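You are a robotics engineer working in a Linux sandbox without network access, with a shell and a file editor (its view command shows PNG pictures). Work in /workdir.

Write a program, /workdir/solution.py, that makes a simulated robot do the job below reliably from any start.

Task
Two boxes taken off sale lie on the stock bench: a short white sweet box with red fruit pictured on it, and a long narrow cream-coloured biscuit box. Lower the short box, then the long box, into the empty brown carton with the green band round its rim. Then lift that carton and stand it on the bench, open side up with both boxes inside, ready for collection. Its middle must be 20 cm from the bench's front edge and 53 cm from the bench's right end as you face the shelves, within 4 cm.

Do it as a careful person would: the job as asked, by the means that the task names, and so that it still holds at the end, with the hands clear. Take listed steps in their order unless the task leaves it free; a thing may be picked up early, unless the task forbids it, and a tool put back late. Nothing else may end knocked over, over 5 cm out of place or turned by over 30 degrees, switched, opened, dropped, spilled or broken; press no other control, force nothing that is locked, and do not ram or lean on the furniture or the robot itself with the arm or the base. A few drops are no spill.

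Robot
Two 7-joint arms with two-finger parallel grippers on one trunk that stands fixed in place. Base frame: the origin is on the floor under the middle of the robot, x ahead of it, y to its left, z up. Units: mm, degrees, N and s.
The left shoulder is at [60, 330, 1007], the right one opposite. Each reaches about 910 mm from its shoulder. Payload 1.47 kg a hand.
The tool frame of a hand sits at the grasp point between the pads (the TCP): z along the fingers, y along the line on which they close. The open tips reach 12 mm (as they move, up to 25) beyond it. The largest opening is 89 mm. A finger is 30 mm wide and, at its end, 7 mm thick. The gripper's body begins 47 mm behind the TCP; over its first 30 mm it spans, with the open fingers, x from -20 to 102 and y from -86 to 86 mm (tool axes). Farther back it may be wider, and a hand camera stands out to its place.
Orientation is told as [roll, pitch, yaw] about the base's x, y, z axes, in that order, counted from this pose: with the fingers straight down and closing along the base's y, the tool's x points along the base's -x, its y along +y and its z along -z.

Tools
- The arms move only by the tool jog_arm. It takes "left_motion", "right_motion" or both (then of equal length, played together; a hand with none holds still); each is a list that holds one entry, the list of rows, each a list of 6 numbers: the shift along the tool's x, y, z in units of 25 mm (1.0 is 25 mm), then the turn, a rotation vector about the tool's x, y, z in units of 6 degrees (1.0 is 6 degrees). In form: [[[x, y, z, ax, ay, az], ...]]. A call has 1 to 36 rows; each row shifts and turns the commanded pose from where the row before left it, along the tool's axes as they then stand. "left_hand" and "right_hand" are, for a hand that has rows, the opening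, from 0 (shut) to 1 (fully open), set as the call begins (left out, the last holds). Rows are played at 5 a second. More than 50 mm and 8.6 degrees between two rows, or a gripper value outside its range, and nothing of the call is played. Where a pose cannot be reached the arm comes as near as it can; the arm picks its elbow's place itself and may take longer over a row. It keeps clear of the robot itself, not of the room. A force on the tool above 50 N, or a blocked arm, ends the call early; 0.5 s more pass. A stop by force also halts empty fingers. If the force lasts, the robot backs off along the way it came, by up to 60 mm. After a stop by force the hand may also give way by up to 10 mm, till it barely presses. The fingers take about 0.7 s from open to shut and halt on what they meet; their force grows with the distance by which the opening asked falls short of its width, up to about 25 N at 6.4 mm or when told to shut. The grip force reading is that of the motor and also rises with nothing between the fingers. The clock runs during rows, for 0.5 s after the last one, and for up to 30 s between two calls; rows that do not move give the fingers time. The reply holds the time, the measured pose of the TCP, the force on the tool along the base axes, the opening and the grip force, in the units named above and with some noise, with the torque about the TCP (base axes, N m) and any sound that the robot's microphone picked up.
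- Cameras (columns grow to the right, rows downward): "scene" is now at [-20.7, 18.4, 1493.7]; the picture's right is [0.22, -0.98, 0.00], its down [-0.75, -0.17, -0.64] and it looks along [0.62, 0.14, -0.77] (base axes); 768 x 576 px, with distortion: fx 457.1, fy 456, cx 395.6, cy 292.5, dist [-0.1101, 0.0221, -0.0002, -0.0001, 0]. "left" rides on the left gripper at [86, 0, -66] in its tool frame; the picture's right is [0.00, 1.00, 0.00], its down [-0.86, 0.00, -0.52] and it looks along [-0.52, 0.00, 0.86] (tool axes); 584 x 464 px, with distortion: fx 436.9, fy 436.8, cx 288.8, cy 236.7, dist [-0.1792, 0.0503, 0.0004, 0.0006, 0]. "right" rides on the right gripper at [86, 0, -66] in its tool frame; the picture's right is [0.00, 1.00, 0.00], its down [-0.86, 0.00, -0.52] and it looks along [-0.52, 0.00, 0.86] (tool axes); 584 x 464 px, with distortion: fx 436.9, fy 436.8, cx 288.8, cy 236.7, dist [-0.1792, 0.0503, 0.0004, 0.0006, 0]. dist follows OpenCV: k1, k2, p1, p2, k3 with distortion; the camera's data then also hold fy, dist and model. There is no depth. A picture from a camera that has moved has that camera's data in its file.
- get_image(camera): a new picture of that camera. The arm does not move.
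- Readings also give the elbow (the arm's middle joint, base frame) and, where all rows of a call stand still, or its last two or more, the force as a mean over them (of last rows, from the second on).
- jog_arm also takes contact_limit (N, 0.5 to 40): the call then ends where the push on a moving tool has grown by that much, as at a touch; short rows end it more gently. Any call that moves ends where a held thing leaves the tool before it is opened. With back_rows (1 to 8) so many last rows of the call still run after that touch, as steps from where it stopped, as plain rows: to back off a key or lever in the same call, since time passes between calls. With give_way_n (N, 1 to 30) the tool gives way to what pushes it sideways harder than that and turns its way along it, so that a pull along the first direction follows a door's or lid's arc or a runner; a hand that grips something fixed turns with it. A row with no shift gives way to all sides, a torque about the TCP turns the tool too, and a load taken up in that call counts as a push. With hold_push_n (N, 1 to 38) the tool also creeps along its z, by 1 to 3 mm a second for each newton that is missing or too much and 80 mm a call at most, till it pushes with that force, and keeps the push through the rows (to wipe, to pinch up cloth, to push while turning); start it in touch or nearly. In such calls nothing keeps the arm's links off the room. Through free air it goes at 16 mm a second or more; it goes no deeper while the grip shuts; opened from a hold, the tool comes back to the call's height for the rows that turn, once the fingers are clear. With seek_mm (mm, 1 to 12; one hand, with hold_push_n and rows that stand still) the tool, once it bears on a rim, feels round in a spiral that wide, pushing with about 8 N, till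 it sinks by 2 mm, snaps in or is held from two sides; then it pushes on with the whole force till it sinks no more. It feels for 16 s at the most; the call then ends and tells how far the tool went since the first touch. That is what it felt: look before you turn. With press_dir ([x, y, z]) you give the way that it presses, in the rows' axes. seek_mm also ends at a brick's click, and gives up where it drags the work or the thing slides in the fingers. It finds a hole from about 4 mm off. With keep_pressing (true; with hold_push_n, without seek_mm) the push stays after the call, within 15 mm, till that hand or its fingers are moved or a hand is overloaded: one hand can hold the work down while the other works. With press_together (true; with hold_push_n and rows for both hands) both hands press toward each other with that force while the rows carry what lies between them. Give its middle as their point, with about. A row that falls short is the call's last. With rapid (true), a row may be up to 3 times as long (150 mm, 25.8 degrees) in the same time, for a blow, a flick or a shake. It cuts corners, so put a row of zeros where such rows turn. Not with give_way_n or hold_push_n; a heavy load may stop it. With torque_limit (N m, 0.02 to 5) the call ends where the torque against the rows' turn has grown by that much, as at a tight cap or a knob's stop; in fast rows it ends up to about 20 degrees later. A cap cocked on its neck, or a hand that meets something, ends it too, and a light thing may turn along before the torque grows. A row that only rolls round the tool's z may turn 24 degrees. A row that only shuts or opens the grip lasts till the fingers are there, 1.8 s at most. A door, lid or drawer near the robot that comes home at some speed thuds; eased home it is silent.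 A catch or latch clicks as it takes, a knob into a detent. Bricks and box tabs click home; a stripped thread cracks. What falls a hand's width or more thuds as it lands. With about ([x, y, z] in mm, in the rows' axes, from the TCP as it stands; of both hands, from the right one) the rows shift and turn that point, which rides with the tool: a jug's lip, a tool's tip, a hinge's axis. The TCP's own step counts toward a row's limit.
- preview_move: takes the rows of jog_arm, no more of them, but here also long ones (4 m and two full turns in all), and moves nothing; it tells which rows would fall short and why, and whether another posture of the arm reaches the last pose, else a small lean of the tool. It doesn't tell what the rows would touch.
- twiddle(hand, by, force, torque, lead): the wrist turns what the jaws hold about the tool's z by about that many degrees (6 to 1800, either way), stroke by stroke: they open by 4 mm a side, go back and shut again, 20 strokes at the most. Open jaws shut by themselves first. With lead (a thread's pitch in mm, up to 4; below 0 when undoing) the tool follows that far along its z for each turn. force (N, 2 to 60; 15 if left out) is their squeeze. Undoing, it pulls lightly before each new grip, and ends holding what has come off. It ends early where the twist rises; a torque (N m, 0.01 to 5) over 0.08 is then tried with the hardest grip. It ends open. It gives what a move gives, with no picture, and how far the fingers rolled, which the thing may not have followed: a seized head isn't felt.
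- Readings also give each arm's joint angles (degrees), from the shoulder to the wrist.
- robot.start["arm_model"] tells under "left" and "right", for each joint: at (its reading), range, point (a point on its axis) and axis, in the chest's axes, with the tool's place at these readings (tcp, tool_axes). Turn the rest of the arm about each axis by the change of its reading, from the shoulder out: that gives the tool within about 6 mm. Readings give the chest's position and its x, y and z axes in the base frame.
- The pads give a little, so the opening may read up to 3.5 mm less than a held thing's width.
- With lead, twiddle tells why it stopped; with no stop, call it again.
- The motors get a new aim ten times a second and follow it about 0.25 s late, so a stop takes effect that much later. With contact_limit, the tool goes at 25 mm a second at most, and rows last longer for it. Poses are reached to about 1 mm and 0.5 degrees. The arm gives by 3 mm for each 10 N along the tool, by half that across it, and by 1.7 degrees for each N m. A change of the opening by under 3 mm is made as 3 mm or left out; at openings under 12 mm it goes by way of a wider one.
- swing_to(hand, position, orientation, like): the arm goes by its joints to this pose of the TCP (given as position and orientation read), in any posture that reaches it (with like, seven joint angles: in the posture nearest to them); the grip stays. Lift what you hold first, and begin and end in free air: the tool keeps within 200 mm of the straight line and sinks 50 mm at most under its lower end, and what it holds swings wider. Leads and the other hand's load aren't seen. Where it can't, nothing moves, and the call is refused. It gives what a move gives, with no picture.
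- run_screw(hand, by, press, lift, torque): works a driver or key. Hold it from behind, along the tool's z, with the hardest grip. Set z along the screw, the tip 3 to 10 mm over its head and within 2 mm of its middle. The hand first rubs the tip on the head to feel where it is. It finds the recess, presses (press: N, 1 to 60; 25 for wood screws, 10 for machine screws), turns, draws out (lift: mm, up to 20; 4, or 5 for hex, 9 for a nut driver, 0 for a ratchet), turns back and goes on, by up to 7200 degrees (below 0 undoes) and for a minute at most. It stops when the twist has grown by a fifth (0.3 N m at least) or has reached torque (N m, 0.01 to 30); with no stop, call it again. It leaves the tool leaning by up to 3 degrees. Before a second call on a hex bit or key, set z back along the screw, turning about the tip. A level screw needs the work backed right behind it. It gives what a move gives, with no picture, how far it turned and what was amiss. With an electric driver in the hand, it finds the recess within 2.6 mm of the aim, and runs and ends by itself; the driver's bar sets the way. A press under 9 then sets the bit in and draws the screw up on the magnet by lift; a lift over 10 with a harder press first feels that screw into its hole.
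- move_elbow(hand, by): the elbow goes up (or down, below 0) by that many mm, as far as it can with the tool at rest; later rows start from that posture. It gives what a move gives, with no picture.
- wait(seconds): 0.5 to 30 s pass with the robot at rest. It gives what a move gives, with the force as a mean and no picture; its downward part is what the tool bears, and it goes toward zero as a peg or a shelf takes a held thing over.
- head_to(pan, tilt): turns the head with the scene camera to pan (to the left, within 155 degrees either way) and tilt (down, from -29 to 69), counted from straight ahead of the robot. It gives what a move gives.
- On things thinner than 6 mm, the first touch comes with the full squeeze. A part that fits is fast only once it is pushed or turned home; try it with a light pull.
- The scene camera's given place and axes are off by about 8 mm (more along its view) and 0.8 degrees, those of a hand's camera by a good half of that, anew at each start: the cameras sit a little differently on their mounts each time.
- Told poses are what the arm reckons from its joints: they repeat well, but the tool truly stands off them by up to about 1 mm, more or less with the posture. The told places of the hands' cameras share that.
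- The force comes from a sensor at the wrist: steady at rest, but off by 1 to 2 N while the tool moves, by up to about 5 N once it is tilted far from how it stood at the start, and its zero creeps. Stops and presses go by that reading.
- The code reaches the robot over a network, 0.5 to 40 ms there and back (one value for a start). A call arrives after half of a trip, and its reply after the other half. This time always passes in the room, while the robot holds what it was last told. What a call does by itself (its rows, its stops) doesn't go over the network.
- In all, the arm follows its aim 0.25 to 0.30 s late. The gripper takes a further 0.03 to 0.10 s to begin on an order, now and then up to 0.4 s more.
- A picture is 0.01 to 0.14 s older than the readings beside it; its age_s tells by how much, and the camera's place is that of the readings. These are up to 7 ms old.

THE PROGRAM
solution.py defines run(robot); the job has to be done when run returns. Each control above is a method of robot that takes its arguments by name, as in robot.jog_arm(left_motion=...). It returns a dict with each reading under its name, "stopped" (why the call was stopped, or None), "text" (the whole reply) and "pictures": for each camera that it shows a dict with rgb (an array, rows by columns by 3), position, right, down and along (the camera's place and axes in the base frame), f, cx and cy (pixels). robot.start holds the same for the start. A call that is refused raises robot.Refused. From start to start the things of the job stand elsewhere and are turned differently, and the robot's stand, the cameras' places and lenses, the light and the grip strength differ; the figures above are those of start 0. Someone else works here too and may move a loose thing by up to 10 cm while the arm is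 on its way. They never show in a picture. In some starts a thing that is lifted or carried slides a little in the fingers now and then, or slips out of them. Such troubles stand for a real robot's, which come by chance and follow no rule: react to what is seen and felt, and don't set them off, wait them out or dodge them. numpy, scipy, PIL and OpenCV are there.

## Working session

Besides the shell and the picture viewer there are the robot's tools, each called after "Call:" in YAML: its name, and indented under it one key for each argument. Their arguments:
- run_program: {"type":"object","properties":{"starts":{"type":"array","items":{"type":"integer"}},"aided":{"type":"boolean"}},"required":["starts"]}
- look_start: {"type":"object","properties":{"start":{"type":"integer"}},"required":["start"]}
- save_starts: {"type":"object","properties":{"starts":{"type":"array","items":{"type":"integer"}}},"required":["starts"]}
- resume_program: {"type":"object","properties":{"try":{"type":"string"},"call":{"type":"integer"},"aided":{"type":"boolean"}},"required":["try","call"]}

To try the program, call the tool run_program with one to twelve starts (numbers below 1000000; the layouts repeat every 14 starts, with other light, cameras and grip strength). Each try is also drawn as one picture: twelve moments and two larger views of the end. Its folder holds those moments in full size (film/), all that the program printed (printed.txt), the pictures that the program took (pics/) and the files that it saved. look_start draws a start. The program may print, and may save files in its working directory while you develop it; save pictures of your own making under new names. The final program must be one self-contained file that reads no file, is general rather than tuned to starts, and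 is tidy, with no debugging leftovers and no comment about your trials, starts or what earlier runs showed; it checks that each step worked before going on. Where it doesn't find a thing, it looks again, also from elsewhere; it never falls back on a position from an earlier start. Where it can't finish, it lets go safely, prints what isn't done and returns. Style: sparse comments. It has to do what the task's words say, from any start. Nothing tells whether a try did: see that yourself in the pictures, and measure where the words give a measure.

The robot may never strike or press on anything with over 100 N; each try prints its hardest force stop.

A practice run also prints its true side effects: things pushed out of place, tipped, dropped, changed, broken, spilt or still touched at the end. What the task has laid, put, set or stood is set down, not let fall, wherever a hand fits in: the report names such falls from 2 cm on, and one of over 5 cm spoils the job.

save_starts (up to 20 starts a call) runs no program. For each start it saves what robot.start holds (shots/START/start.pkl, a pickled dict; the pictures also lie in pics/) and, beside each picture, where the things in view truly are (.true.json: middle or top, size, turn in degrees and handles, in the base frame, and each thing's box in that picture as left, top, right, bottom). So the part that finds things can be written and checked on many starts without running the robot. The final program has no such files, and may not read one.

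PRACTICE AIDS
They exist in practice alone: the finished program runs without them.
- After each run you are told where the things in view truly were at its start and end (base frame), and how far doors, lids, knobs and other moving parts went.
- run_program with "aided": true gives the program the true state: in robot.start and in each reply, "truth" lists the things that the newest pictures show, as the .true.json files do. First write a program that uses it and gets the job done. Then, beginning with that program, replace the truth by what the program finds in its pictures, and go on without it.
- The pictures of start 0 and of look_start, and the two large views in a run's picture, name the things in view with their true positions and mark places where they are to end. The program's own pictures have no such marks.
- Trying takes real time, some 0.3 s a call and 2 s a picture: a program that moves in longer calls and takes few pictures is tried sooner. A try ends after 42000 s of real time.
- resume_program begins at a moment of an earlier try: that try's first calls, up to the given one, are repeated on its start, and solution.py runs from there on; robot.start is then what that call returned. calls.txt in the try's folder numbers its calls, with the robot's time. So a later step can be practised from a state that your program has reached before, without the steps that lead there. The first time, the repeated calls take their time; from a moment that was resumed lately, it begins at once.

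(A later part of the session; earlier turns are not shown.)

Call:
run_program:
  starts: [1,2,3,4,5,6,7]
  aided: true

```text
start 1: the program ran to its end; ended at 207 s after 119 calls; force stops 0; side effects: none; picture: runs/010_start1/film.png
truly, at the start (base frame, mm): haw sweet box middle [633.0, -165.0, 805.0], turned -60.0 degrees; green-banded carton middle [610.0, 92.0, 900.0], turned -107.0 degrees; cream biscuit box middle [452.0, 470.0, 803.0], turned -105.0 degrees; stock bench top [767.0, 0.0, 780.0], turned -90.0 degrees
truly, at the end (base frame, mm): haw sweet box middle [559.0, -151.0, 810.0]; green-banded carton middle [610.0, -152.0, 900.0], turned -107.0 degrees; cream biscuit box middle [649.0, -167.0, 808.0]; stock bench top [767.0, 0.0, 780.0], turned -90.0 degrees; front flap of the carton of toast middle [799.0, -525.0, 1086.0], turned to 9.0 degrees (shut -90.0, open 60.0)
truly, parts that move: front flap of the carton of toast turns from -90 (shut) to 60 (open) degrees: 9 at the start, 9 to 9 on the way, 9 at the end; left flap of the carton of toast turns from -90 (shut) to 60 (open) degrees: 5 at the start, 5 to 5 on the way, 5 at the end; right bench cupboard door turns from 0 (shut) to 108 (open) degrees: 0 at the start, 0 to 0 on the way, 0 at the end; print key slides from 0 (shut) to 4 (open) mm: -0 at the start, -0 to -0 on the way, -0 at the end; top drawer slides from 0 (shut) to 475 (open) mm: 0 at the start, 0 to 0 on the way, 0 at the end; left bench cupboard door turns from 0 (shut) to 108 (open) degrees: 0 at the start, 0 to 0 on the way, 0 at the end; surface spray trigger turns from 0 (shut) to 20 (open) degrees: -0 at the start, -0 to -0 on the way, -0 at the end; printer power switch slides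 from 0 (shut) to 14 (open) mm: 14 at the start, 14 to 14 on the way, 14 at the end
off goal [-0.4 -0.1]

start 2: the program ran to its end; ended at 156 s after 82 calls; force stops 0; side effects: none; picture: runs/010_start2/film.png
truly, at the start (base frame, mm): haw sweet box middle [635.0, -315.0, 805.0], turned 23.0 degrees; green-banded carton middle [620.0, -5.0, 900.0], turned -89.0 degrees; cream biscuit box middle [721.0, 300.0, 803.0], turned -2.0 degrees
truly, at the end (base frame, mm): haw sweet box middle [566.0, -7.0, 810.0]; green-banded carton middle [620.0, -5.0, 900.0], turned -89.0 degrees; cream biscuit box middle [671.0, -16.0, 808.0]; sponge middle [920.0, 110.0, 796.0], turned 0.0 degrees; delivery card middle [1013.0, -20.0, 780.0], turned -90.0 degrees; ink pad middle [1080.0, 120.0, 788.0], turned -90.0 degrees
truly, parts that move: front flap of the carton of toast turns from -90 (shut) to 60 (open) degrees: 9 at the start, 9 to 9 on the way, 9 at the end; left flap of the carton of toast turns from -90 (shut) to 60 (open) degrees: 5 at the start, 5 to 5 on the way, 5 at the end; right bench cupboard door turns from 0 (shut) to 108 (open) degrees: 0 at the start, 0 to 0 on the way, 0 at the end; left bench cupboard door turns from 0 (shut) to 108 (open) degrees: 0 at the start, 0 to 0 on the way, 0 at the end; surface spray trigger turns from 0 (shut) to 20 (open) degrees: -0 at the start, -0 to -0 on the way, -0 at the end; print key slides from 0 (shut) to 4 (open) mm: -0 at the start, -0 to -0 on the way, -0 at the end; printer power switch slides from 0 (shut) to 14 (open) mm: 14 at the start, 14 to 14 on the way, 14 at the end; printer lid turns from 0 (shut) to 105 (open) degrees: -0 at the start, -0 to -0 on the way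, -0 at the end
Not done: the biscuit box did not go down

start 3: the program ran to its end; ended at 203 s after 119 calls; force stops 0; side effects: none; picture: runs/010_start3/film.png
truly, at the start (base frame, mm): haw sweet box middle [698.0, -406.0, 805.0], turned 79.0 degrees; green-banded carton middle [556.0, 91.0, 900.0], turned 93.0 degrees; cream biscuit box middle [571.0, 365.0, 803.0], turned -162.0 degrees
truly, at the end (base frame, mm): haw sweet box middle [557.0, -164.0, 810.0]; green-banded carton middle [611.0, -153.0, 900.0], turned 94.0 degrees; cream biscuit box middle [651.0, -154.0, 808.0]; stock bench top [767.0, 0.0, 780.0], turned -90.0 degrees; front flap of the carton of toast middle [799.0, -525.0, 1086.0], turned to 9.0 degrees (shut -90.0, open 60.0)
truly, parts that move: front flap of the carton of toast turns from -90 (shut) to 60 (open) degrees: 9 at the start, 9 to 9 on the way, 9 at the end; left flap of the carton of toast turns from -90 (shut) to 60 (open) degrees: 5 at the start, 5 to 5 on the way, 5 at the end; right flap of the carton of toast turns from -90 (shut) to 60 (open) degrees: 7 at the start, 7 to 7 on the way, 7 at the end; back flap of the carton of toast turns from -90 (shut) to 60 (open) degrees: 1 at the start, 1 to 1 on the way, 1 at the end; left bench cupboard door turns from 0 (shut) to 108 (open) degrees: 0 at the start, 0 to 0 on the way, 0 at the end; print key slides from 0 (shut) to 4 (open) mm: -0 at the start, -0 to -0 on the way, -0 at the end; top drawer slides from 0 (shut) to 475 (open) mm: 0 at the start, 0 to 0 on the way, 0 at the end; surface spray trigger turns from 0 (shut) to 20 (open) degrees: -0 at the start, -0 to -0 on the way, -0 at the end
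off goal [ 1.3 -3.1]

start 4: the program ran to its end; ended at 132 s after 70 calls; force stops 0; side effects: cream box is still touched; picture: runs/010_start4/film.png
truly, at the start (base frame, mm): haw sweet box middle [738.0, -215.0, 805.0], turned -127.0 degrees; green-banded carton middle [458.0, 29.0, 900.0], turned -3.0 degrees; cream biscuit box middle [405.0, 397.0, 803.0], turned -87.0 degrees
truly, at the end (base frame, mm): haw sweet box middle [474.0, 72.0, 810.0]; green-banded carton middle [458.0, 29.0, 900.0], turned -3.0 degrees; cream biscuit box middle [452.0, 434.0, 803.0]; stock bench top [717.0, -50.0, 780.0], turned -90.0 degrees; top drawer middle [611.0, 405.0, 671.0], slid to 0.0 (shut 0.0, open 475.0); print key middle [674.0, 420.0, 851.0], slid to -0.0 (shut 0.0, open 4.0); printer power switch middle [674.0, 472.0, 856.0], slid to 14.0 (shut 0.0, open 14.0); label printer middle [723.0, 450.0, 815.0], turned -90.0 degrees; second drawer middle [611.0, 405.0, 553.0], slid to 0.0 (shut 0.0, open 475.0); surface spray middle [685.0, 610.0, 915.0], turned 0.0 degrees; surface spray trigger middle [648.0, 610.0, 1005.0], turned to -0.0 degrees (shut 0.0, open 20.0); printer lid middle [769.0, 450.0, 872.0], turned to -0.0 degrees (shut 0.0, open 105.0); front flap of the carton of toast middle [749.0, -575.0, 1086.0], turned to 9.0 degrees (shut -90.0, open 60.0)
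truly, parts that move: front flap of the carton of toast turns from -90 (shut) to 60 (open) degrees: 9 at the start, 9 to 9 on the way, 9 at the end; surface spray trigger turns from 0 (shut) to 20 (open) degrees: -0 at the start, -0 to -0 on the way, -0 at the end; left flap of the carton of toast turns from -90 (shut) to 60 (open) degrees: 5 at the start, 5 to 5 on the way, 5 at the end; print key slides from 0 (shut) to 4 (open) mm: -0 at the start, -0 to -0 on the way, -0 at the end; top drawer slides from 0 (shut) to 475 (open) mm: 0 at the start, 0 to 0 on the way, 0 at the end; left bench cupboard door turns from 0 (shut) to 108 (open) degrees: 0 at the start, 0 to 0 on the way, 0 at the end; printer power switch slides from 0 (shut) to 14 (open) mm: 14 at the start, 14 to 14 on the way, 14 at the end; printer lid turns from 0 (shut) to 105 (open) degrees: -0 at the start, -0 to -0 on the way, -0 at the end
Not done: a move was stopped: stopped in row 5 (left hand): the force on the tool changed by as much as was asked; the commanded pose now lies on the row's line, as far along as the tool got

start 5: the program ran to its end; ended at 207 s after 119 calls; force stops 0; side effects: none; picture: runs/010_start5/film.png
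truly, at the start (base frame, mm): haw sweet box middle [756.0, -274.0, 805.0], turned -92.0 degrees; green-banded carton middle [562.0, -29.0, 900.0], turned 64.0 degrees; cream biscuit box middle [487.0, 327.0, 803.0], turned 35.0 degrees
truly, at the end (base frame, mm): haw sweet box middle [569.0, -225.0, 810.0]; green-banded carton middle [610.0, -252.0, 900.0], turned 64.0 degrees; cream biscuit box middle [652.0, -272.0, 808.0]; stock bench top [767.0, -100.0, 780.0], turned -90.0 degrees; surface spray trigger middle [698.0, 560.0, 1005.0], turned to -0.0 degrees (shut 0.0, open 20.0)
truly, parts that move: surface spray trigger turns from 0 (shut) to 20 (open) degrees: -0 at the start, -0 to -0 on the way, -0 at the end; left flap of the carton of toast turns from -90 (shut) to 60 (open) degrees: 5 at the start, 5 to 5 on the way, 5 at the end; front flap of the carton of toast turns from -90 (shut) to 60 (open) degrees: 9 at the start, 9 to 9 on the way, 9 at the end; print key slides from 0 (shut) to 4 (open) mm: -0 at the start, -0 to -0 on the way, -0 at the end; top drawer slides from 0 (shut) to 475 (open) mm: 0 at the start, 0 to 0 on the way, 0 at the end; left bench cupboard door turns from 0 (shut) to 108 (open) degrees: 0 at the start, 0 to 0 on the way, 0 at the end; printer power switch slides from 0 (shut) to 14 (open) mm: 14 at the start, 14 to 14 on the way, 14 at the end; printer lid turns from 0 (shut) to 105 (open) degrees: -0 at the start, -0 to -0 on the way, -0 at the end
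off goal [ 0.3 -0.4]

start 6: the program ran to its end; ended at 60 s after 33 calls; force stops 0; side effects: none; picture: runs/010_start6/film.png
truly, at the start (base frame, mm): haw sweet box middle [752.0, -226.0, 805.0], turned -100.0 degrees; green-banded carton middle [628.0, 90.0, 900.0], turned 101.0 degrees; cream biscuit box middle [555.0, 411.0, 803.0], turned -118.0 degrees; stock bench top [767.0, 0.0, 780.0], turned -90.0 degrees
truly, at the end (base frame, mm): haw sweet box middle [792.0, -149.0, 805.0], turned -96.0 degrees; green-banded carton middle [628.0, 90.0, 900.0], turned 101.0 degrees; cream biscuit box middle [555.0, 411.0, 803.0], turned -118.0 degrees; stock bench top [767.0, 0.0, 780.0], turned -90.0 degrees; picking basket middle [995.0, -210.0, 855.0], turned -90.0 degrees; layered toast pack middle [892.0, -464.0, 979.0], turned -90.0 degrees; delivery card middle [963.0, 30.0, 780.0], turned -90.0 degrees; carton of toast middle [960.0, -525.0, 900.0], turned -90.0 degrees; soft roll pack middle [759.0, -602.0, 800.0], turned -95.0 degrees; left flap of the carton of toast middle [960.0, -389.0, 1092.0], turned to 5.0 degrees (shut -90.0, open 60.0); rubber stamp middle [1065.0, -10.0, 819.0], turned -90.0 degrees; front flap of the carton of toast middle [799.0, -525.0, 1086.0], turned to 9.0 degrees (shut -90.0, open 60.0); sponge middle [870.0, 160.0, 796.0]; layered toast pack middle [1034.0, -464.0, 977.0], turned -90.0 degrees; mini bun price label middle [1146.0, -300.0, 777.0], turned -90.0 degrees; layered toast pack middle [890.0, -586.0, 982.0], turned -90.0 degrees
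truly, parts that move: front flap of the carton of toast turns from -90 (shut) to 60 (open) degrees: 9 at the start, 9 to 9 on the way, 9 at the end; left flap of the carton of toast turns from -90 (shut) to 60 (open) degrees: 5 at the start, 5 to 5 on the way, 5 at the end
Not done: the fingers missed the sweet box

start 7: the program ran to its end; ended at 209 s after 119 calls; force stops 0; side effects: none; picture: runs/010_start7/film.png
truly, at the start (base frame, mm): haw sweet box middle [624.0, -404.0, 805.0], turned -23.0 degrees; green-banded carton middle [618.0, -14.0, 900.0], turned 90.0 degrees; cream biscuit box middle [644.0, 251.0, 803.0], turned 149.0 degrees; stock bench top [767.0, -50.0, 780.0], turned -90.0 degrees
truly, at the end (base frame, mm): haw sweet box middle [557.0, -203.0, 810.0]; green-banded carton middle [610.0, -201.0, 900.0], turned 90.0 degrees; cream biscuit box middle [652.0, -201.0, 808.0]; stock bench top [767.0, -50.0, 780.0], turned -90.0 degrees; surface spray trigger middle [698.0, 610.0, 1005.0], turned to -0.0 degrees (shut 0.0, open 20.0); front flap of the carton of toast middle [799.0, -575.0, 1086.0], turned to 9.0 degrees (shut -90.0, open 60.0)
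truly, parts that move: front flap of the carton of toast turns from -90 (shut) to 60 (open) degrees: 9 at the start, 9 to 9 on the way, 9 at the end; surface spray trigger turns from 0 (shut) to 20 (open) degrees: -0 at the start, -0 to -0 on the way, -0 at the end; left flap of the carton of toast turns from -90 (shut) to 60 (open) degrees: 5 at the start, 5 to 5 on the way, 5 at the end; right bench cupboard door turns from 0 (shut) to 108 (open) degrees: 0 at the start, 0 to 0 on the way, 0 at the end; left bench cupboard door turns from 0 (shut) to 108 (open) degrees: 0 at the start, 0 to 0 on the way, 0 at the end; print key slides from 0 (shut) to 4 (open) mm: -0 at the start, -0 to -0 on the way, -0 at the end; printer power switch slides from 0 (shut) to 14 (open) mm: 14 at the start, 14 to 14 on the way, 14 at the end; printer lid turns from 0 (shut) to 105 (open) degrees: -0 at the start, -0 to -0 on the way, -0 at the end
off goal [ 1.5 -0.4]
```

```bash
cd /workdir; for s in 2 4 6; do echo "=== $s"; tail -n 22 runs/010_start$s/trace.txt | cut -c1-230; done
```

```text
=== 2
    #53 t100.6 l [655.1, 302.5, 1297.7] [0.1, 33.8, 177.6] w88.9 g0.0 F[-0.1, -0.2, 0.1] 
    #56 t102.9 l [585.0, 303.8, 1297.3] [0.0, 33.9, 177.6] w88.9 g0.1 F[-0.4, 0.2, 0.2] 
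    #59 t105.1 l [629.3, 373.5, 1298.5] [0.0, 34.1, 177.0] w88.9 g0.1 F[-0.3, 0.2, 0.6] 
find carton q0.72 [619.7  -4.9 900. ] 1.1 err [-0.3  0.1  0. ] 0.1 tilt 0 views 3
find biscuit box q0.87 [719.2 300.2 803. ] 178.3 err [-1.8  0.2  0. ] 0.3 tilt 0 views 5
clutter 3188
plan 3.9 37.0 0.0 -10.0 0.0
    #65 t112.4 l [710.1, 300.5, 1126.9] [-0.1, 10.5, 178.1] w78.1 g0.1 F[-0.3, 0.0, 0.0] 
    #66 t120.7 l [708.9, 299.6, 934.1] [0.4, 0.1, 178.4] w78.1 g0.0 F[-0.1, 0.2, 0.1] 
find biscuit box q0.71 [719.  300.1 803. ] -1.4 err [-2.   0.1  0. ] 0.6 tilt 0 views 2
    #70 t127.3 l [709.3, 300.3, 817.1] [-0.1, 0.2, 178.4] w78.1 g0.1 F[-0.1, 0.0, -0.2] 
    #71 t129.7 l [709.9, 300.2, 817.3] [-0.1, 0.2, 178.4] w53.2 g3.6 F[-1.8, 0.2, 1.7] 
gripped
    #75 t133.9 l [710.5, 300.2, 1096.7] [0.1, 6.8, 178.5] w53.2 g3.7 F[0.0, 0.1, -1.1] 
    #76 t137.2 l [666.8, 5.8, 1102.4] [-13.6, 7.1, 90.3] w52.8 g2.0 F[-0.2, 0.5, -1.2] 
held [10. -0. 14.] -> [10.9  0.  16.3] [-0.  -4.2 -0. ] q0.73 err [-0.3  0.2 -1.1] nan tilt None
find carton q0.71 [619.7  -5.1 900. ] 1.0 err [-0.3 -0.1  0. ] 0.0 tilt 0 views 3
spot 34.7 [ 42.   0. -92.] 91.0
    #81 t146.1 l [662.2, -16.3, 1113.4] [16.7, -5.7, -89.4] w51.7 g0.6 F[0.0, 0.0, -1.3] 
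    #82 t156.4 l [662.2, -17.6, 882.0] [1.5, 3.2, -89.0] w51.3 g0.0 F[-0.2, 0.1, 0.0] stopped in row 11 (left hand): the held thing left the tool; the commanded pose is now the measured one
down stopped in row 11 (left hand): the held thing left the tool; the commanded pose is now the measured one [ 0.3 -1.3 58.5]
cpu 20.882415928
=== 4
    #43 t74.7 r [474.0, 71.6, 1090.1] [0.2, 0.5, -2.4] w47.5 g3.9 F[0.0, 0.1, -0.6] 
    #44 t83.8 r [474.7, 70.0, 881.2] [-0.3, 0.5, -2.4] w47.5 g3.9 F[0.2, 0.2, -0.7] 
    #45 t87.0 r [474.9, 72.0, 827.4] [0.1, 0.1, -2.4] w47.5 g4.3 F[0.2, 0.2, -0.2] stopped in row 3 (right hand): the force on the tool changed by as much as was asked; the commanded pose now lies on the row's line, as far along a
down stopped in row 3 (right hand): the force on the tool changed by as much as was asked; the commanded pose now lies on the row's line, as far along as the tool got [ 0.7  0.5 -0.5]
    #46 t88.5 r [474.0, 72.1, 827.5] [0.2, 0.0, -2.4] w63.7 g0.0 F[0.2, 0.1, 0.3] 
    #47 t91.4 r [475.7, 71.5, 1089.5] [-0.4, 0.6, -2.4] w63.7 g0.1 F[0.2, 0.4, 0.2] 
    #48 t96.0 r [412.1, -13.9, 1298.1] [-0.2, 34.0, -138.2] w63.7 g0.1 F[0.0, 0.3, 0.1] 
find carton q0.71 [458.4  29.4 900. ] 87.6 err [0.4 0.4 0. ] 0.6 tilt 0 views 2
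find sweet box q0.89 [474.7  72.3 810. ] 178.0 err [0.7 0.3 0. ] nan tilt None views 2
    #52 t102.6 r [460.5, -369.6, 1258.8] [0.2, -12.0, 75.1] w88.8 g0.1 F[-0.2, 0.4, 0.4] 
    #53 t106.0 l [466.1, 408.6, 1307.7] [0.0, 20.8, -169.2] w88.8 g0.0 F[-0.1, 0.4, -0.5] 
    #56 t108.3 l [395.8, 409.3, 1307.7] [0.2, 21.2, -169.0] w88.8 g0.0 F[-0.4, 0.5, 0.1] 
    #59 t110.5 l [441.1, 479.6, 1308.7] [0.2, 21.0, -169.0] w88.8 g0.0 F[-0.5, -0.1, -0.2] 
find carton q0.76 [458.7  29.7 900. ] 87.5 err [0.7 0.7 0. ] 0.5 tilt 0 views 3
find biscuit box q0.87 [406.4 397.7 803. ] 92.9 err [1.4 0.7 0. ] -0.1 tilt 0 views 5
clutter 219
plan 2.1 33.2 8.0 0.0 0.0
    #65 t118.2 l [405.9, 396.8, 1115.0] [0.0, 7.8, -86.9] w78.0 g0.0 F[0.3, -0.1, 0.0] 
    #66 t126.1 l [406.8, 397.8, 928.8] [0.0, 8.2, -87.0] w78.0 g0.0 F[0.2, -0.3, 0.3] 
find biscuit box q0.82 [406.3 397.1 803. ] 92.8 err [1.3 0.1 0. ] -0.2 tilt 0 views 2
    #70 t132.3 l [406.7, 397.7, 835.2] [0.4, 7.8, -86.9] w78.3 g0.6 F[-0.1, -0.2, 2.9] stopped in row 5 (left hand): the force on the tool changed by as much as was asked; the commanded pose now lies on the row's line, as far alon
cpu 21.355858014000002
=== 6
    #2 t4.3 l [470.8, 230.0, 1249.6] [0.2, 8.0, 79.9] w88.7 g0.0 F[-0.1, 0.1, -0.2] r [470.0, -230.5, 1250.5] [0.1, 8.0, -80.1] w88.7 g0.0 F[0.2, 0.1, -0.4] 
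    #6 t9.2 l [540.5, 320.4, 1280.1] [0.1, 33.1, -179.6] w88.7 g0.0 F[0.3, -0.5, 0.0] r [540.3, -319.1, 1279.6] [-0.1, 32.7, 179.9] w88.7 g0.0 F[0.5, 0.2, -0.4] 
    #10 t14.2 l [459.3, 369.9, 1260.5] [-0.1, -12.3, -75.0] w88.7 g0.0 F[0.2, 0.0, -0.2] r [460.9, -370.7, 1260.2] [-0.4, -12.0, 75.1] w88.7 g0.1 F[0.2, -0.1, -0.1] 
find carton q0.78 [628.4  89.8 900. ] 10.9 err [ 0.4 -0.2  0. ] -0.1 tilt 0 views 7
find bench q0.73 [770.5  19.6 780. ] 0.1  views 7
find sweet box q0.83 [ 753.2 -225.9  805. ] 169.8 err [1.2 0.1 0. ] -0.2 tilt 0 views 7
find biscuit box q0.83 [555.4 411.2 803. ] 62.4 err [0.4 0.2 0. ] 0.4 tilt 0 views 7
    #15 t29.7 r [663.4, -239.2, 1295.6] [0.1, 36.7, -171.5] w88.7 g0.1 F[0.0, 0.0, -0.2] 
    #18 t32.1 r [594.1, -239.8, 1295.4] [0.0, 37.0, -171.2] w88.7 g0.1 F[-0.1, 0.1, 0.2] 
    #21 t34.4 r [638.4, -309.4, 1296.0] [0.0, 37.0, -171.6] w88.7 g0.1 F[-0.3, 0.0, -0.2] 
find carton q0.75 [628.8  90.1 900. ] 11.1 err [0.8 0.1 0. ] 0.1 tilt 0 views 3
find sweet box q0.88 [ 753.1 -226.2  805. ] 169.8 err [ 1.1 -0.2  0. ] -0.2 tilt 0 views 5
clutter 759
plan 4.4 60.8 0.0 -10.0 0.0
    #27 t42.2 r [742.5, -224.7, 1138.7] [-6.9, 18.3, 168.8] w74.0 g0.1 F[-0.1, 0.0, 0.1] 
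    #28 t51.5 r [743.6, -224.7, 939.4] [-0.5, 1.5, 170.0] w74.0 g0.1 F[0.0, -0.1, -0.1] 
find sweet box q0.77 [ 752.8 -226.   805. ] 169.9 err [0.8 0.  0. ] -0.1 tilt 0 views 2
    #32 t58.1 r [743.5, -224.1, 821.5] [0.2, 0.1, 169.5] w74.0 g0.0 F[-0.2, 0.3, 0.2] 
    #33 t59.9 r [743.5, -224.1, 821.5] [0.2, 0.1, 169.5] w47.9 g0.1 F[-0.3, 0.4, 0.1] 
cpu 13.495271242000001
```

```bash
cd /workdir && for s in 1 3 5 7; do echo "=== $s"; grep -v '^    #' runs/010_start$s/trace.txt | sed 's/stopped in row.*got//' | cut -c1-150; done
```

```text
=== 1
find carton q0.78 [610.   91.3 900. ] 163.5 err [-0.  -0.7  0. ] 0.5 tilt 0 views 7
find bench q0.66 [769.4  17.8 780. ] -0.1  views 7
find sweet box q0.88 [ 631.9 -165.7  805. ] 29.6 err [-1.1 -0.7  0. ] -0.4 tilt 0 views 7
find biscuit box q0.83 [451.6 469.2 803. ] 75.1 err [-0.4 -0.8  0. ] 0.1 tilt 0 views 7
find carton q0.75 [609.8  91.4 900. ] 163.6 err [-0.2 -0.6  0. ] 0.6 tilt 0 views 3
find sweet box q0.92 [ 631.5 -165.5  805. ] 29.5 err [-1.5 -0.5  0. ] -0.5 tilt 0 views 5
clutter 542
plan 3.9 46.7 8.0 0.0 0.0
find sweet box q0.84 [ 632.1 -165.8  805. ] 29.5 err [-0.9 -0.8  0. ] -0.5 tilt 0 views 2
gripped
held [-2.2  0.  15.8] -> [-1.2  0.  16.4] [ 0.  -4.4  0. ] q0.76 err [ 0.1 -0.2  0.3] nan tilt None
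find carton q0.80 [609.6  91.5 900. ] 163.5 err [-0.4 -0.5  0. ] 0.5 tilt 0 views 3
spot 45.3 [ 48.  12. -90.] 253.5
down  [ 0.9  0.3 -0.5]
find carton q0.71 [608.9  91.7 900. ] 163.5 err [-1.1 -0.3  0. ] 0.5 tilt 0 views 2
find sweet box q0.92 [559.3  92.3 810. ] 72.2 err [-0.7 -0.7  0. ] nan tilt None views 2
find carton q0.76 [609.6  91.6 900. ] 163.6 err [-0.4 -0.4  0. ] 0.6 tilt 0 views 3
find biscuit box q0.89 [451.4 469.  803. ] 75.1 err [-0.6 -1.   0. ] 0.1 tilt 0 views 5
clutter 364
plan 2.1 30.9 8.0 0.0 0.0
find biscuit box q0.77 [451.9 469.9 803. ] 75.0 err [-0.1 -0.1  0. ] 0.0 tilt 0 views 2
gripped
held [-1.9  0.  13.9] -> [-0.3  0.  15.4] [-0.  -0.1 -0. ] q0.63 err [-0.6 -1.2 -0. ] nan tilt None
find carton q0.75 [609.9  91.6 900. ] 163.5 err [-0.1 -0.4  0. ] 0.5 tilt 0 views 3
spot 28.1 [-42.   0. -92.] 433.5
down  [-0.4 -0.9 -0.2]
find carton q0.72 [609.7  92.1 900. ] 163.2 err [-0.3  0.1  0. ] 0.2 tilt 0 views 2
find sweet box q0.91 [559.5  92.2 810. ] 72.2 err [-0.5 -0.8  0. ] nan tilt None views 2
find biscuit box q0.89 [648.5  76.4 808. ] 73.8 err [-1.5 -1.6  0. ] nan tilt None views 2
find carton q0.77 [609.6  91.4 900. ] 163.5 err [-0.4 -0.6  0. ] 0.5 tilt 0 views 3
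rim 3.278756334750768 0.0 {'left': (array([ 645.9,  214.1, 1003.5]), 15), 'right': (array([ 573.4,  -31.4, 1002. ]), 0)}
find carton q0.79 [609.7  92.2 900. ] 163.7 err [-0.3  0.2  0. ] 0.7 tilt 0 views 3
gripped
lifted
carried
down  [np.float64(5.600000000000023), np.float64(3.0)]
find carton q0.70 [ 608.8 -152.1  900. ] 163.4 err [-1.2 -0.1  0. ] 0.4 tilt 0 views 3
cpu 24.038734627999997
=== 3
find carton q0.78 [557.1  91.2 900. ] 3.5 err [1.1 0.2 0. ] 0.5 tilt 0 views 7
find bench q0.73 [770.4  19.3 780. ] -0.0  views 7
find sweet box q0.84 [ 698.7 -406.3  805. ] 169.3 err [ 0.7 -0.3  0. ] 0.3 tilt 0 views 7
find biscuit box q0.85 [571.4 364.6 803. ] 18.0 err [ 0.4 -0.4  0. ] 0.0 tilt 0 views 7
find carton q0.78 [556.7  91.6 900. ] 3.7 err [0.7 0.6 0. ] 0.7 tilt 0 views 3
find sweet box q0.87 [ 698.5 -406.2  805. ] 169.3 err [ 0.5 -0.2  0. ] 0.3 tilt 0 views 5
clutter 772
plan 8.1 58.4 8.0 -10.0 0.0
find sweet box q0.78 [ 698.9 -406.5  805. ] 169.3 err [ 0.9 -0.5  0. ] 0.3 tilt 0 views 2
gripped
held [ 7.7 -0.  17.2] -> [ 6.8  0.  19.8] [ 0. -2.  0.] q0.82 err [ 0.1  0.6 -1.4] nan tilt None
find carton q0.79 [556.7  91.6 900. ] 3.6 err [0.7 0.6 0. ] 0.6 tilt 0 views 3
spot 44.4 [-54.  -6. -90.] 273.6
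down  [ 0.3 -0.6 -1.7]
find carton q0.81 [555.8  91.2 900. ] 3.6 err [-0.2  0.2  0. ] 0.6 tilt 0 views 2
find sweet box q0.91 [503.   81.6 810. ] 92.0 err [0.  0.6 0. ] nan tilt None views 2
find carton q0.76 [556.7  91.  900. ] 3.4 err [ 0.7 -0.   0. ] 0.4 tilt 0 views 3
find biscuit box q0.88 [571.3 364.8 803. ] 18.0 err [ 0.3 -0.2  0. ] -0.0 tilt 0 views 5
clutter 1828
plan 2.4 28.3 8.0 0.0 0.0
find biscuit box q0.77 [571.4 364.7 803. ] 17.9 err [ 0.4 -0.3  0. ] -0.1 tilt 0 views 2
gripped
held [-1.9  0.  13.9] -> [-1.2  0.  14.7] [ 0.  -0.1 -0. ] q0.83 err [ 0.2 -0.4 -0.2] nan tilt None
find carton q0.76 [556.4  90.9 900. ] 3.3 err [ 0.4 -0.1  0. ] 0.3 tilt 0 views 3
spot 22.6 [ 42.   0. -92.] 93.3
down  [ 0.4  0.1 -1. ]
find carton q0.81 [555.2  91.2 900. ] 3.5 err [-0.8  0.2  0. ] 0.5 tilt 0 views 2
find sweet box q0.00 views 2
find biscuit box q0.90 [598.2  93.2 808. ] 93.9 err [ 0.2 -0.8  0. ] nan tilt None views 2
find carton q0.78 [557.1  91.5 900. ] 3.6 err [1.1 0.5 0. ] 0.6 tilt 0 views 3
rim 2.0010880140221965 0.0 {'left': (array([ 549.2,  219.2, 1003. ]), 10), 'right': (array([ 565. ,  -36.3, 1002. ]), 0)}
find carton q0.79 [555.2  91.3 900. ] 3.5 err [-0.8  0.3  0. ] 0.5 tilt 0 views 3
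gripped
lifted
carried
down  [np.float64(16.0), np.float64(10.799999999999955)]
find carton q0.72 [ 611.7 -153.7  900. ] 3.6 err [ 0.7 -0.7  0. ] -0.4 tilt 0 views 3
cpu 25.002558658
=== 5
find carton q0.71 [561.7 -28.8 900. ] 153.9 err [-0.3  0.2  0. ] -0.1 tilt 0 views 7
find bench q0.65 [769.6 -82.2 780. ] -0.0  views 7
find sweet box q0.82 [ 756.  -274.8  805. ] 178.2 err [-0.  -0.8  0. ] 0.2 tilt 0 views 7
find biscuit box q0.80 [486.5 326.1 803. ] 35.4 err [-0.5 -0.9  0. ] 0.4 tilt 0 views 7
find carton q0.72 [561.4 -28.7 900. ] 153.8 err [-0.6  0.3  0. ] -0.2 tilt 0 views 3
find sweet box q0.92 [ 755.1 -274.5  805. ] 178.1 err [-0.9 -0.5  0. ] 0.1 tilt 0 views 5
clutter 1198
plan 9.7 55.8 0.0 0.0 0.0
find sweet box q0.79 [ 755.9 -274.2  805. ] 178.3 err [-0.1 -0.2  0. ] 0.3 tilt 0 views 2
gripped
held [ 0.  0. 16.] -> [ 1.1 -0.  17.7] [-0.  -2.1 -0. ] q0.70 err [-0.6 -0.  -1.6] nan tilt None
find carton q0.63 [561.8 -29.1 900. ] 153.9 err [-0.2 -0.1  0. ] -0.1 tilt 0 views 3
spot 40.1 [ 48.  -6. -90.] 243.9
down  [-0.3  0.1 -1.9]
find carton q0.71 [561.  -29.5 900. ] 153.9 err [-1.  -0.5  0. ] -0.1 tilt 0 views 2
find sweet box q0.88 [520.5  -3.3 810. ] 61.5 err [-0.5 -0.3  0. ] nan tilt None views 2
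find carton q0.70 [561.7 -28.8 900. ] 153.8 err [-0.3  0.2  0. ] -0.2 tilt 0 views 3
find biscuit box q0.86 [487.  326.3 803. ] 35.4 err [ 0.  -0.7  0. ] 0.4 tilt 0 views 5
clutter 892
plan 2.1 33.4 8.0 0.0 0.0
find biscuit box q0.87 [486.1 326.1 803. ] 35.4 err [-0.9 -0.9  0. ] 0.4 tilt 0 views 2
gripped
held [-1.9  0.  13.9] -> [-1.6 -0.  16.1] [0. 0. 0.] q0.75 err [-0.1 -0.1 -1.6] nan tilt None
find carton q0.76 [561.7 -28.3 900. ] 154.0 err [-0.3  0.7  0. ] -0.0 tilt 0 views 3
spot 30.8 [-48.  -0. -92.] 244.0
down  [ 0.1 -0.7 -1.7]
find carton q0.65 [562.5 -28.9 900. ] 153.8 err [0.5 0.1 0. ] -0.2 tilt 0 views 2
find sweet box q0.87 [521.9  -3.3 810. ] 61.3 err [ 0.9 -0.3  0. ] nan tilt None views 2
find biscuit box q0.76 [474.4  23.5 808. ] 62.6 err [-130.6   73.5    0. ] nan tilt None views 2
find carton q0.69 [561.4 -28.5 900. ] 153.9 err [-0.6  0.5  0. ] -0.1 tilt 0 views 3
rim 7.001088014022196 0.0 {'left': (array([ 617.8,   86.4, 1005.5]), 35), 'right': (array([ 505.1, -143.5, 1002. ]), 0)}
find carton q0.64 [563.5 -28.7 900. ] 154.3 err [1.5 0.3 0. ] 0.3 tilt 0 views 3
gripped
lifted
carried
down  [np.float64(0.39999999999997726), np.float64(-0.10000000000002274)]
find carton q0.73 [ 609.8 -252.5  900. ] 153.6 err [-0.2 -0.5  0. ] -0.4 tilt 0 views 3
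cpu 24.021302927
=== 7
find carton q0.75 [618.8 -13.5 900. ] 0.4 err [0.8 0.5 0. ] 0.4 tilt 0 views 7
find bench q0.70 [770.4 -29.4 780. ] 0.1  views 7
find sweet box q0.81 [ 624.5 -403.2  805. ] 66.8 err [0.5 0.8 0. ] -0.2 tilt 0 views 7
find biscuit box q0.80 [644.3 251.7 803. ] 149.5 err [0.3 0.7 0. ] 0.5 tilt 0 views 7
find carton q0.72 [619.  -13.1 900. ] 0.7 err [1.  0.9 0. ] 0.7 tilt 0 views 3
find sweet box q0.87 [ 624.5 -403.3  805. ] 67.0 err [0.5 0.7 0. ] -0.0 tilt 0 views 5
clutter 707
plan 0.8 62.0 0.0 0.0 0.0
find sweet box q0.75 [ 624.8 -403.2  805. ] 66.9 err [0.8 0.8 0. ] -0.1 tilt 0 views 2
gripped
held [ 0.  0. 16.] -> [-0.4  0.  17.5] [-0.  -0.5  0. ] q0.87 err [-0.5  0.  -0.3] nan tilt None
find carton q0.72 [619. -13. 900.] 0.8 err [1. 1. 0.] 0.8 tilt 0 views 3
spot 55.8 [-54.   0. -90.] 270.8
down  [ 0.3 -0.1 -0.8]
find carton q0.71 [619.  -13.2 900. ] 0.6 err [1.  0.8 0. ] 0.6 tilt 0 views 2
find sweet box q0.88 [565.5 -13.7 810. ] 87.8 err [0.5 0.3 0. ] nan tilt None views 2
find carton q0.74 [618.7 -13.5 900. ] 0.4 err [0.7 0.5 0. ] 0.4 tilt 0 views 3
find biscuit box q0.85 [644.2 251.5 803. ] 149.6 err [0.2 0.5 0. ] 0.6 tilt 0 views 5
clutter 2606
plan 3.9 38.2 0.0 -10.0 0.0
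find biscuit box q0.73 [644.1 251.6 803. ] 149.7 err [0.1 0.6 0. ] 0.7 tilt 0 views 2
gripped
held [10. -0. 14.] -> [ 9.4 -0.  15. ] [ 0.  -2.1  0. ] q0.71 err [0.6 1.1 0.7] nan tilt None
find carton q0.61 [618.9 -13.4 900. ] 0.4 err [0.9 0.6 0. ] 0.4 tilt 0 views 3
spot 34.5 [ 42.   0. -92.] 90.4
down  [0.1 0.1 0.3]
find carton q0.67 [619.  -13.2 900. ] 0.5 err [1.  0.8 0. ] 0.5 tilt 0 views 2
find sweet box q0.85 [565.7 -13.5 810. ] 87.6 err [0.7 0.5 0. ] nan tilt None views 2
find biscuit box q0.78 [661.4 -30.1 808. ] 92.3 err [  1.4 -18.1   0. ] nan tilt None views 2
find carton q0.73 [619.1 -13.3 900. ] 0.6 err [1.1 0.7 0. ] 0.6 tilt 0 views 3
rim 4.005891035810339 0.0 {'left': (array([ 617.8,  114.7, 1004. ]), 20), 'right': (array([ 620.4, -141.3, 1002. ]), 0)}
find carton q0.76 [618.9 -12.8 900. ] 0.6 err [0.9 1.2 0. ] 0.6 tilt 0 views 3
gripped
lifted
carried
down  [np.float64(5.5), np.float64(1.3000000000000682)]
find carton q0.64 [ 612. -200.  900.] 0.5 err [2. 1. 0.] 0.5 tilt 0 views 3
cpu 24.721497578
```

View /workdir/runs/010_start2/film.png

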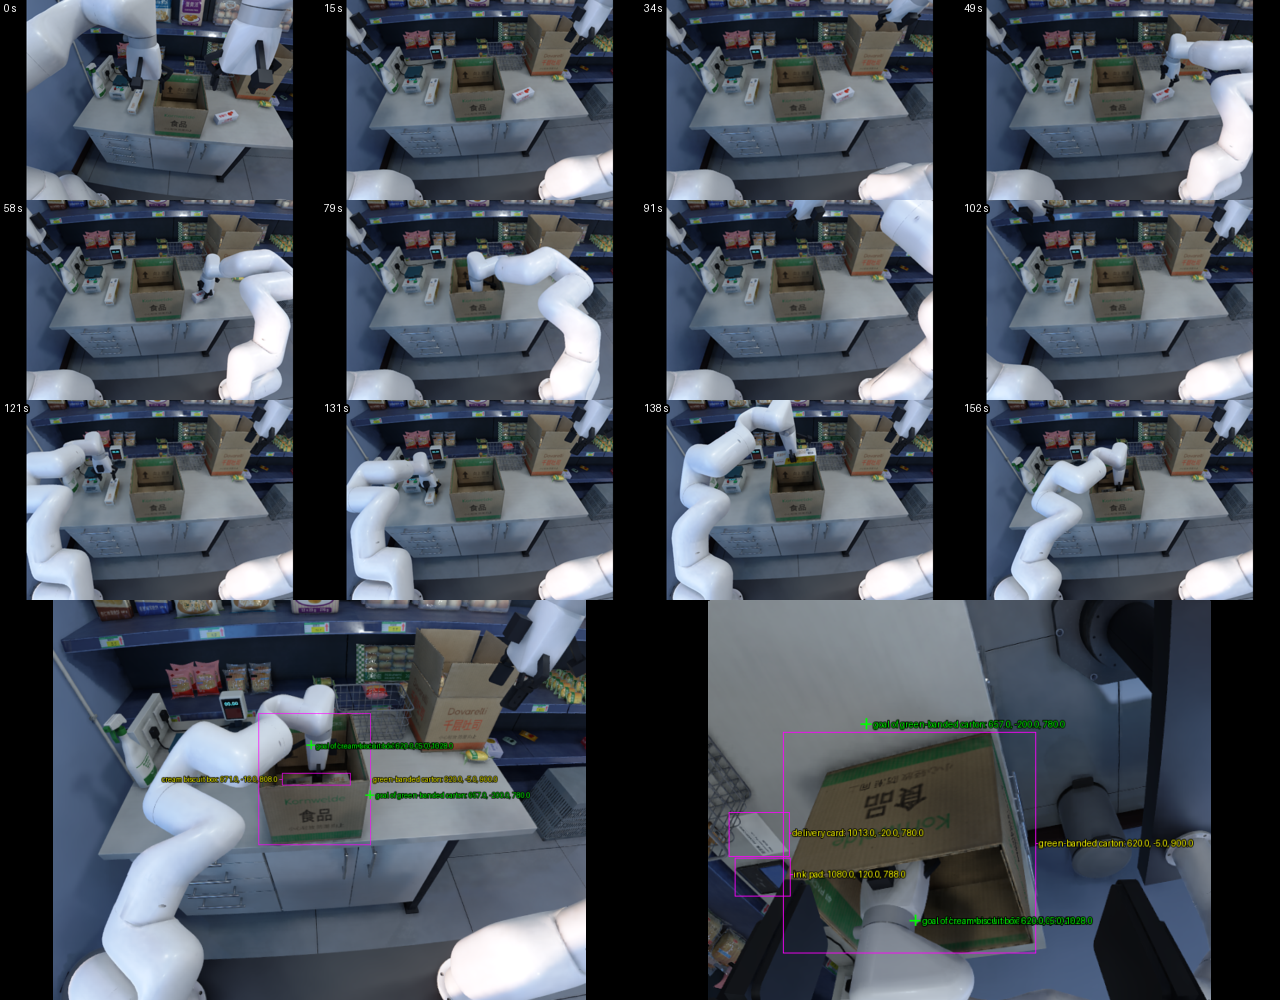

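```bash
cd /workdir && ls runs/010_start2 runs/010_start2/film | head -40; ls runs/010_start2/pics | tail -12; cat runs/010_start2/printed.txt; tail -5 runs/010_start2/calls.txt | cut -c1-300; for s in 1 3 4 5 7; do echo == $s; grep '^    #' runs/010_start$s/trace.txt | grep -E 'w(4[0-9]|5[0-5])\.' | grep -v 'w51.9 g0' | sed 's/stopped in row.*//' | cut -c1-100; done
```

```text
runs/010_start2:
calls.txt
film
film.png
log.pkl
pics
printed.txt
solution.py
trace.txt

runs/010_start2/film:
00_0s.png
01_15s.png
02_34s.png
03_49s.png
04_58s.png
05_79s.png
06_91s.png
07_102s.png
08_121s.png
09_131s.png
10_138s.png
11_156s.png
084_scene.json
084_scene.png
089_left.json
089_left.png
090_scene.json
090_scene.png
095_left.json
095_left.png
096_scene.json
096_scene.png
097_right.json
097_right.png
Not done: the biscuit box did not go down
78 138.3 s get_image
79 138.3 s get_image
80 138.4 s get_image
81 146.1 s jog_arm
82 156.4 s jog_arm
== 1
    #33 t55.4 r [631.7, -165.4, 821.4] [-0.3, 8.2, -150.5] w48.0 g5.2 F[-0.5, 0.8, 0.9] 
    #37 t59.6 r [631.1, -164.4, 1088.2] [0.1, 7.9, -150.4] w47.7 g4.5 F[-0.4, 0.9, -1.0] 
    #38 t64.7 r [564.7, 105.3, 1111.0] [-10.0, -7.5, 73.6] w47.7 g3.9 F[0.0, 1.3, -0.8] 
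    #43 t69.2 r [561.0, 95.2, 1115.3] [-11.3, -5.6, 72.6] w47.7 g4.0 F[-0.1, 1.2, -1.1] 
    #44 t79.2 r [560.5, 95.5, 883.9] [-1.3, 10.9, 73.2] w47.7 g4.4 F[-0.9, 0.1, -0.7] 
    #45 t82.4 r [561.8, 96.1, 825.8] [0.2, 12.5, 73.4] w47.7 g3.6 F[-0.4, 0.2, -0.4] 
    #71 t128.5 l [451.6, 469.4, 817.5] [-0.1, 8.3, -104.8] w51.9 g4.5 F[0.2, -1.0, 1.5] 
    #75 t132.5 l [451.1, 469.7, 1084.2] [0.0, 8.0, -105.1] w51.6 g3.9 F[0.4, 0.2, -0.5] 
    #76 t138.3 l [657.0, 78.2, 1089.6] [-4.5, 8.7, 72.9] w51.6 g3.7 F[0.2, 0.5, -0.7] 
    #81 t146.5 l [649.4, 78.1, 1089.3] [5.6, 7.5, -105.9] w51.3 g3.0 F[0.2, -0.3, -0.9] 
    #82 t155.8 l [649.9, 78.5, 877.5] [0.1, 8.1, -106.5] w51.3 g3.0 F[0.1, -0.2, -0.8] 
    #83 t158.8 l [649.2, 77.0, 823.1] [0.1, 8.1, -106.5] w51.3 g3.5 F[0.3, -0.2, 0.3] 
== 3
    #33 t57.3 r [688.9, -404.1, 821.8] [0.1, 7.8, 169.3] w48.0 g2.4 F[-0.5, -0.1, 1.1] 
    #37 t61.5 r [687.8, -405.0, 1087.5] [0.0, 8.0, 169.3] w48.0 g2.3 F[-0.2, -0.3, -0.9] 
    #38 t67.6 r [510.0, 98.6, 1098.4] [-5.2, 3.6, 93.2] w48.0 g2.6 F[0.1, -0.4, -1.0] 
    #43 t72.0 r [502.9, 92.8, 1099.7] [-4.9, 5.7, 92.7] w48.0 g2.2 F[-0.1, -0.2, -0.8] 
    #44 t81.5 r [502.3, 91.8, 881.2] [-0.2, 10.3, 93.6] w48.0 g2.3 F[-0.3, -0.1, -0.8] 
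    #45 t84.6 r [502.8, 91.7, 826.6] [0.2, 10.1, 93.6] w48.0 g2.4 F[0.0, -0.6, 0.3] 
    #71 t131.4 l [571.1, 364.7, 817.0] [-0.1, 7.9, -162.1] w51.7 g4.3 F[-0.4, -0.3, 1.3] 
    #75 t135.5 l [570.5, 364.9, 1084.4] [0.0, 8.1, -162.0] w51.7 g4.7 F[-0.2, -0.4, -1.3] 
    #76 t138.7 l [605.5, 93.7, 1085.8] [0.2, 8.0, -86.5] w51.7 g4.1 F[-0.1, -0.4, -1.1] 
    #81 t142.2 l [598.0, 92.5, 1085.5] [0.1, 8.0, -86.6] w51.7 g3.8 F[-0.7, -0.3, -0.8] 
    #82 t151.4 l [598.0, 93.4, 876.1] [0.1, 7.9, -86.7] w51.7 g3.7 F[-0.2, -0.6, -1.4] 
    #83 t154.5 l [598.8, 92.6, 821.7] [-0.4, 8.0, -86.7] w51.7 g3.6 F[-0.6, -0.2, 0.5] 
    #113 t197.0 l [602.3, -21.9, 1018.9] [-1.1, 10.3, -177.3] w51.3 g0.0 F[-0.4, -0.3, 0.4] r [618.8
    #114 t198.2 l [601.9, -22.3, 1093.8] [-1.1, 10.3, -177.4] w51.3 g0.2 F[0.0, -0.2, -0.2] r [619.4
== 4
    #33 t61.5 r [739.1, -215.5, 821.3] [0.1, -0.3, -36.5] w48.1 g4.8 F[0.0, 0.0, 2.0] 
    #37 t65.7 r [739.9, -214.5, 1106.0] [11.1, -10.7, -37.6] w47.5 g4.2 F[-0.4, 0.0, -0.8] 
    #38 t70.5 r [473.0, 76.9, 1089.8] [0.1, -0.1, -2.4] w47.5 g4.9 F[0.3, -0.2, -1.1] 
    #43 t74.7 r [474.0, 71.6, 1090.1] [0.2, 0.5, -2.4] w47.5 g3.9 F[0.0, 0.1, -0.6] 
    #44 t83.8 r [474.7, 70.0, 881.2] [-0.3, 0.5, -2.4] w47.5 g3.9 F[0.2, 0.2, -0.7] 
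    #45 t87.0 r [474.9, 72.0, 827.4] [0.1, 0.1, -2.4] w47.5 g4.3 F[0.2, 0.2, -0.2] 
== 5
    #33 t57.0 r [755.0, -274.0, 821.5] [0.0, 0.2, 178.4] w49.1 g3.6 F[0.0, 0.1, 1.3] 
    #37 t61.0 r [756.5, -275.3, 1108.3] [-1.9, 17.1, 177.4] w49.1 g3.1 F[0.3, -0.9, -2.1] 
    #38 t65.5 r [521.5, 2.2, 1090.2] [-0.5, 0.0, 64.1] w49.1 g3.8 F[0.2, -0.2, -0.9] 
    #43 t69.5 r [522.8, -0.6, 1090.6] [0.0, 2.0, 63.6] w49.1 g3.7 F[0.0, -0.4, -0.8] 
    #44 t78.7 r [521.8, -0.6, 880.0] [0.1, 2.0, 64.1] w49.1 g3.7 F[0.1, -0.2, -0.8] 
    #45 t81.8 r [521.8, -0.9, 825.7] [0.1, 2.1, 63.7] w49.1 g2.7 F[-0.2, -0.4, -0.1] 
    #71 t128.2 l [487.5, 326.3, 816.9] [0.2, 7.8, -144.4] w53.2 g3.4 F[-0.7, 0.1, 1.0] 
    #75 t132.3 l [486.4, 326.0, 1084.8] [0.0, 8.2, -144.5] w52.9 g2.9 F[0.2, -0.3, -1.4] 
    #76 t136.4 l [604.3, -50.0, 1093.8] [10.7, 6.2, -114.9] w52.9 g3.0 F[0.0, 0.2, -1.0] 
    #81 t144.8 l [606.1, -48.7, 1092.4] [-8.1, 9.2, 63.0] w52.9 g2.9 F[-0.2, 0.0, -1.3] 
    #82 t154.2 l [604.9, -47.8, 877.2] [0.1, 7.8, 63.9] w52.9 g3.1 F[-0.5, 0.2, -1.4] 
    #83 t157.4 l [605.2, -49.5, 822.4] [0.0, 7.8, 63.9] w52.0 g3.6 F[-0.7, 0.0, -0.5] 
    #95 t178.2 l [618.5, 85.7, 1080.6] [0.2, 35.2, 154.0] w52.0 g0.1 F[0.1, 0.1, 0.6] r [504.0, -143
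    #100 t183.3 l [617.2, 86.9, 1005.3] [-0.3, 34.9, 153.8] w52.0 g0.0 F[0.2, 0.2, 0.0] r [505.5, -1
    #113 t199.8 l [664.9, -137.3, 1005.4] [-0.5, 35.1, 153.7] w51.7 g0.0 F[0.0, 0.2, -0.2] r [552.2,
    #114 t201.1 l [664.3, -136.9, 1080.6] [-0.5, 35.1, 153.7] w51.7 g0.2 F[0.4, 0.1, 0.2] r [553.1, 
== 7
    #33 t56.7 r [624.2, -403.1, 821.9] [-0.3, -0.2, -113.0] w49.3 g2.6 F[0.3, -0.3, 0.7] 
    #37 t60.8 r [624.0, -404.5, 1087.3] [0.0, 0.4, -113.0] w49.3 g3.0 F[-0.1, 0.2, -1.1] 
    #38 t65.5 r [570.7, -14.0, 1089.2] [0.1, -0.3, -89.3] w49.3 g2.6 F[0.2, -0.4, -0.9] 
    #43 t74.6 r [565.4, -14.2, 1090.9] [0.2, 0.3, 90.8] w49.6 g2.7 F[0.0, 0.0, -1.2] 
    #44 t83.7 r [564.9, -14.4, 880.2] [-0.3, 0.4, 91.0] w49.3 g2.8 F[0.1, 0.2, -0.7] 
    #45 t86.8 r [565.3, -14.0, 826.8] [-0.2, 0.9, 90.5] w49.3 g3.2 F[-0.3, -0.3, -0.1] 
    #71 t132.5 l [635.4, 256.4, 817.3] [0.0, 0.2, 149.3] w53.6 g3.7 F[-0.1, -0.3, 0.5] 
    #75 t136.6 l [635.6, 256.3, 1084.0] [0.0, 0.2, 149.8] w53.1 g2.9 F[0.4, 0.8, -1.8] 
    #76 t139.5 l [666.1, -3.3, 1103.1] [-13.7, 7.5, 89.3] w53.1 g3.2 F[0.0, 0.3, -1.4] 
    #81 t147.8 l [660.8, -23.1, 1110.9] [16.2, -7.4, -90.3] w53.1 g2.5 F[0.2, 0.3, -2.0] 
    #82 t157.8 l [661.6, -22.9, 880.2] [1.0, 1.6, -89.4] w53.1 g2.6 F[-0.1, 0.3, -1.5] 
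    #83 t161.1 l [661.1, -22.9, 822.9] [-0.2, 2.2, -89.5] w53.1 g2.5 F[0.2, 0.3, -0.1] 
    #95 t181.8 l [619.2, 115.0, 1080.7] [0.0, 20.4, -179.4] w52.0 g0.0 F[-0.2, 0.0, -0.4] r [620.4, 
    #100 t187.0 l [617.5, 115.3, 1003.7] [0.0, 19.8, -179.3] w52.0 g0.0 F[0.2, 0.2, -0.3] r [620.8, 
    #113 t202.6 l [609.1, -71.7, 1009.1] [-0.1, 20.1, -179.6] w51.5 g0.0 F[0.2, 0.3, -0.6] r [611.8,
    #114 t203.9 l [608.8, -71.4, 1084.4] [0.0, 20.1, -179.6] w51.5 g0.1 F[-0.5, 0.1, -0.3] r [611.4,
```

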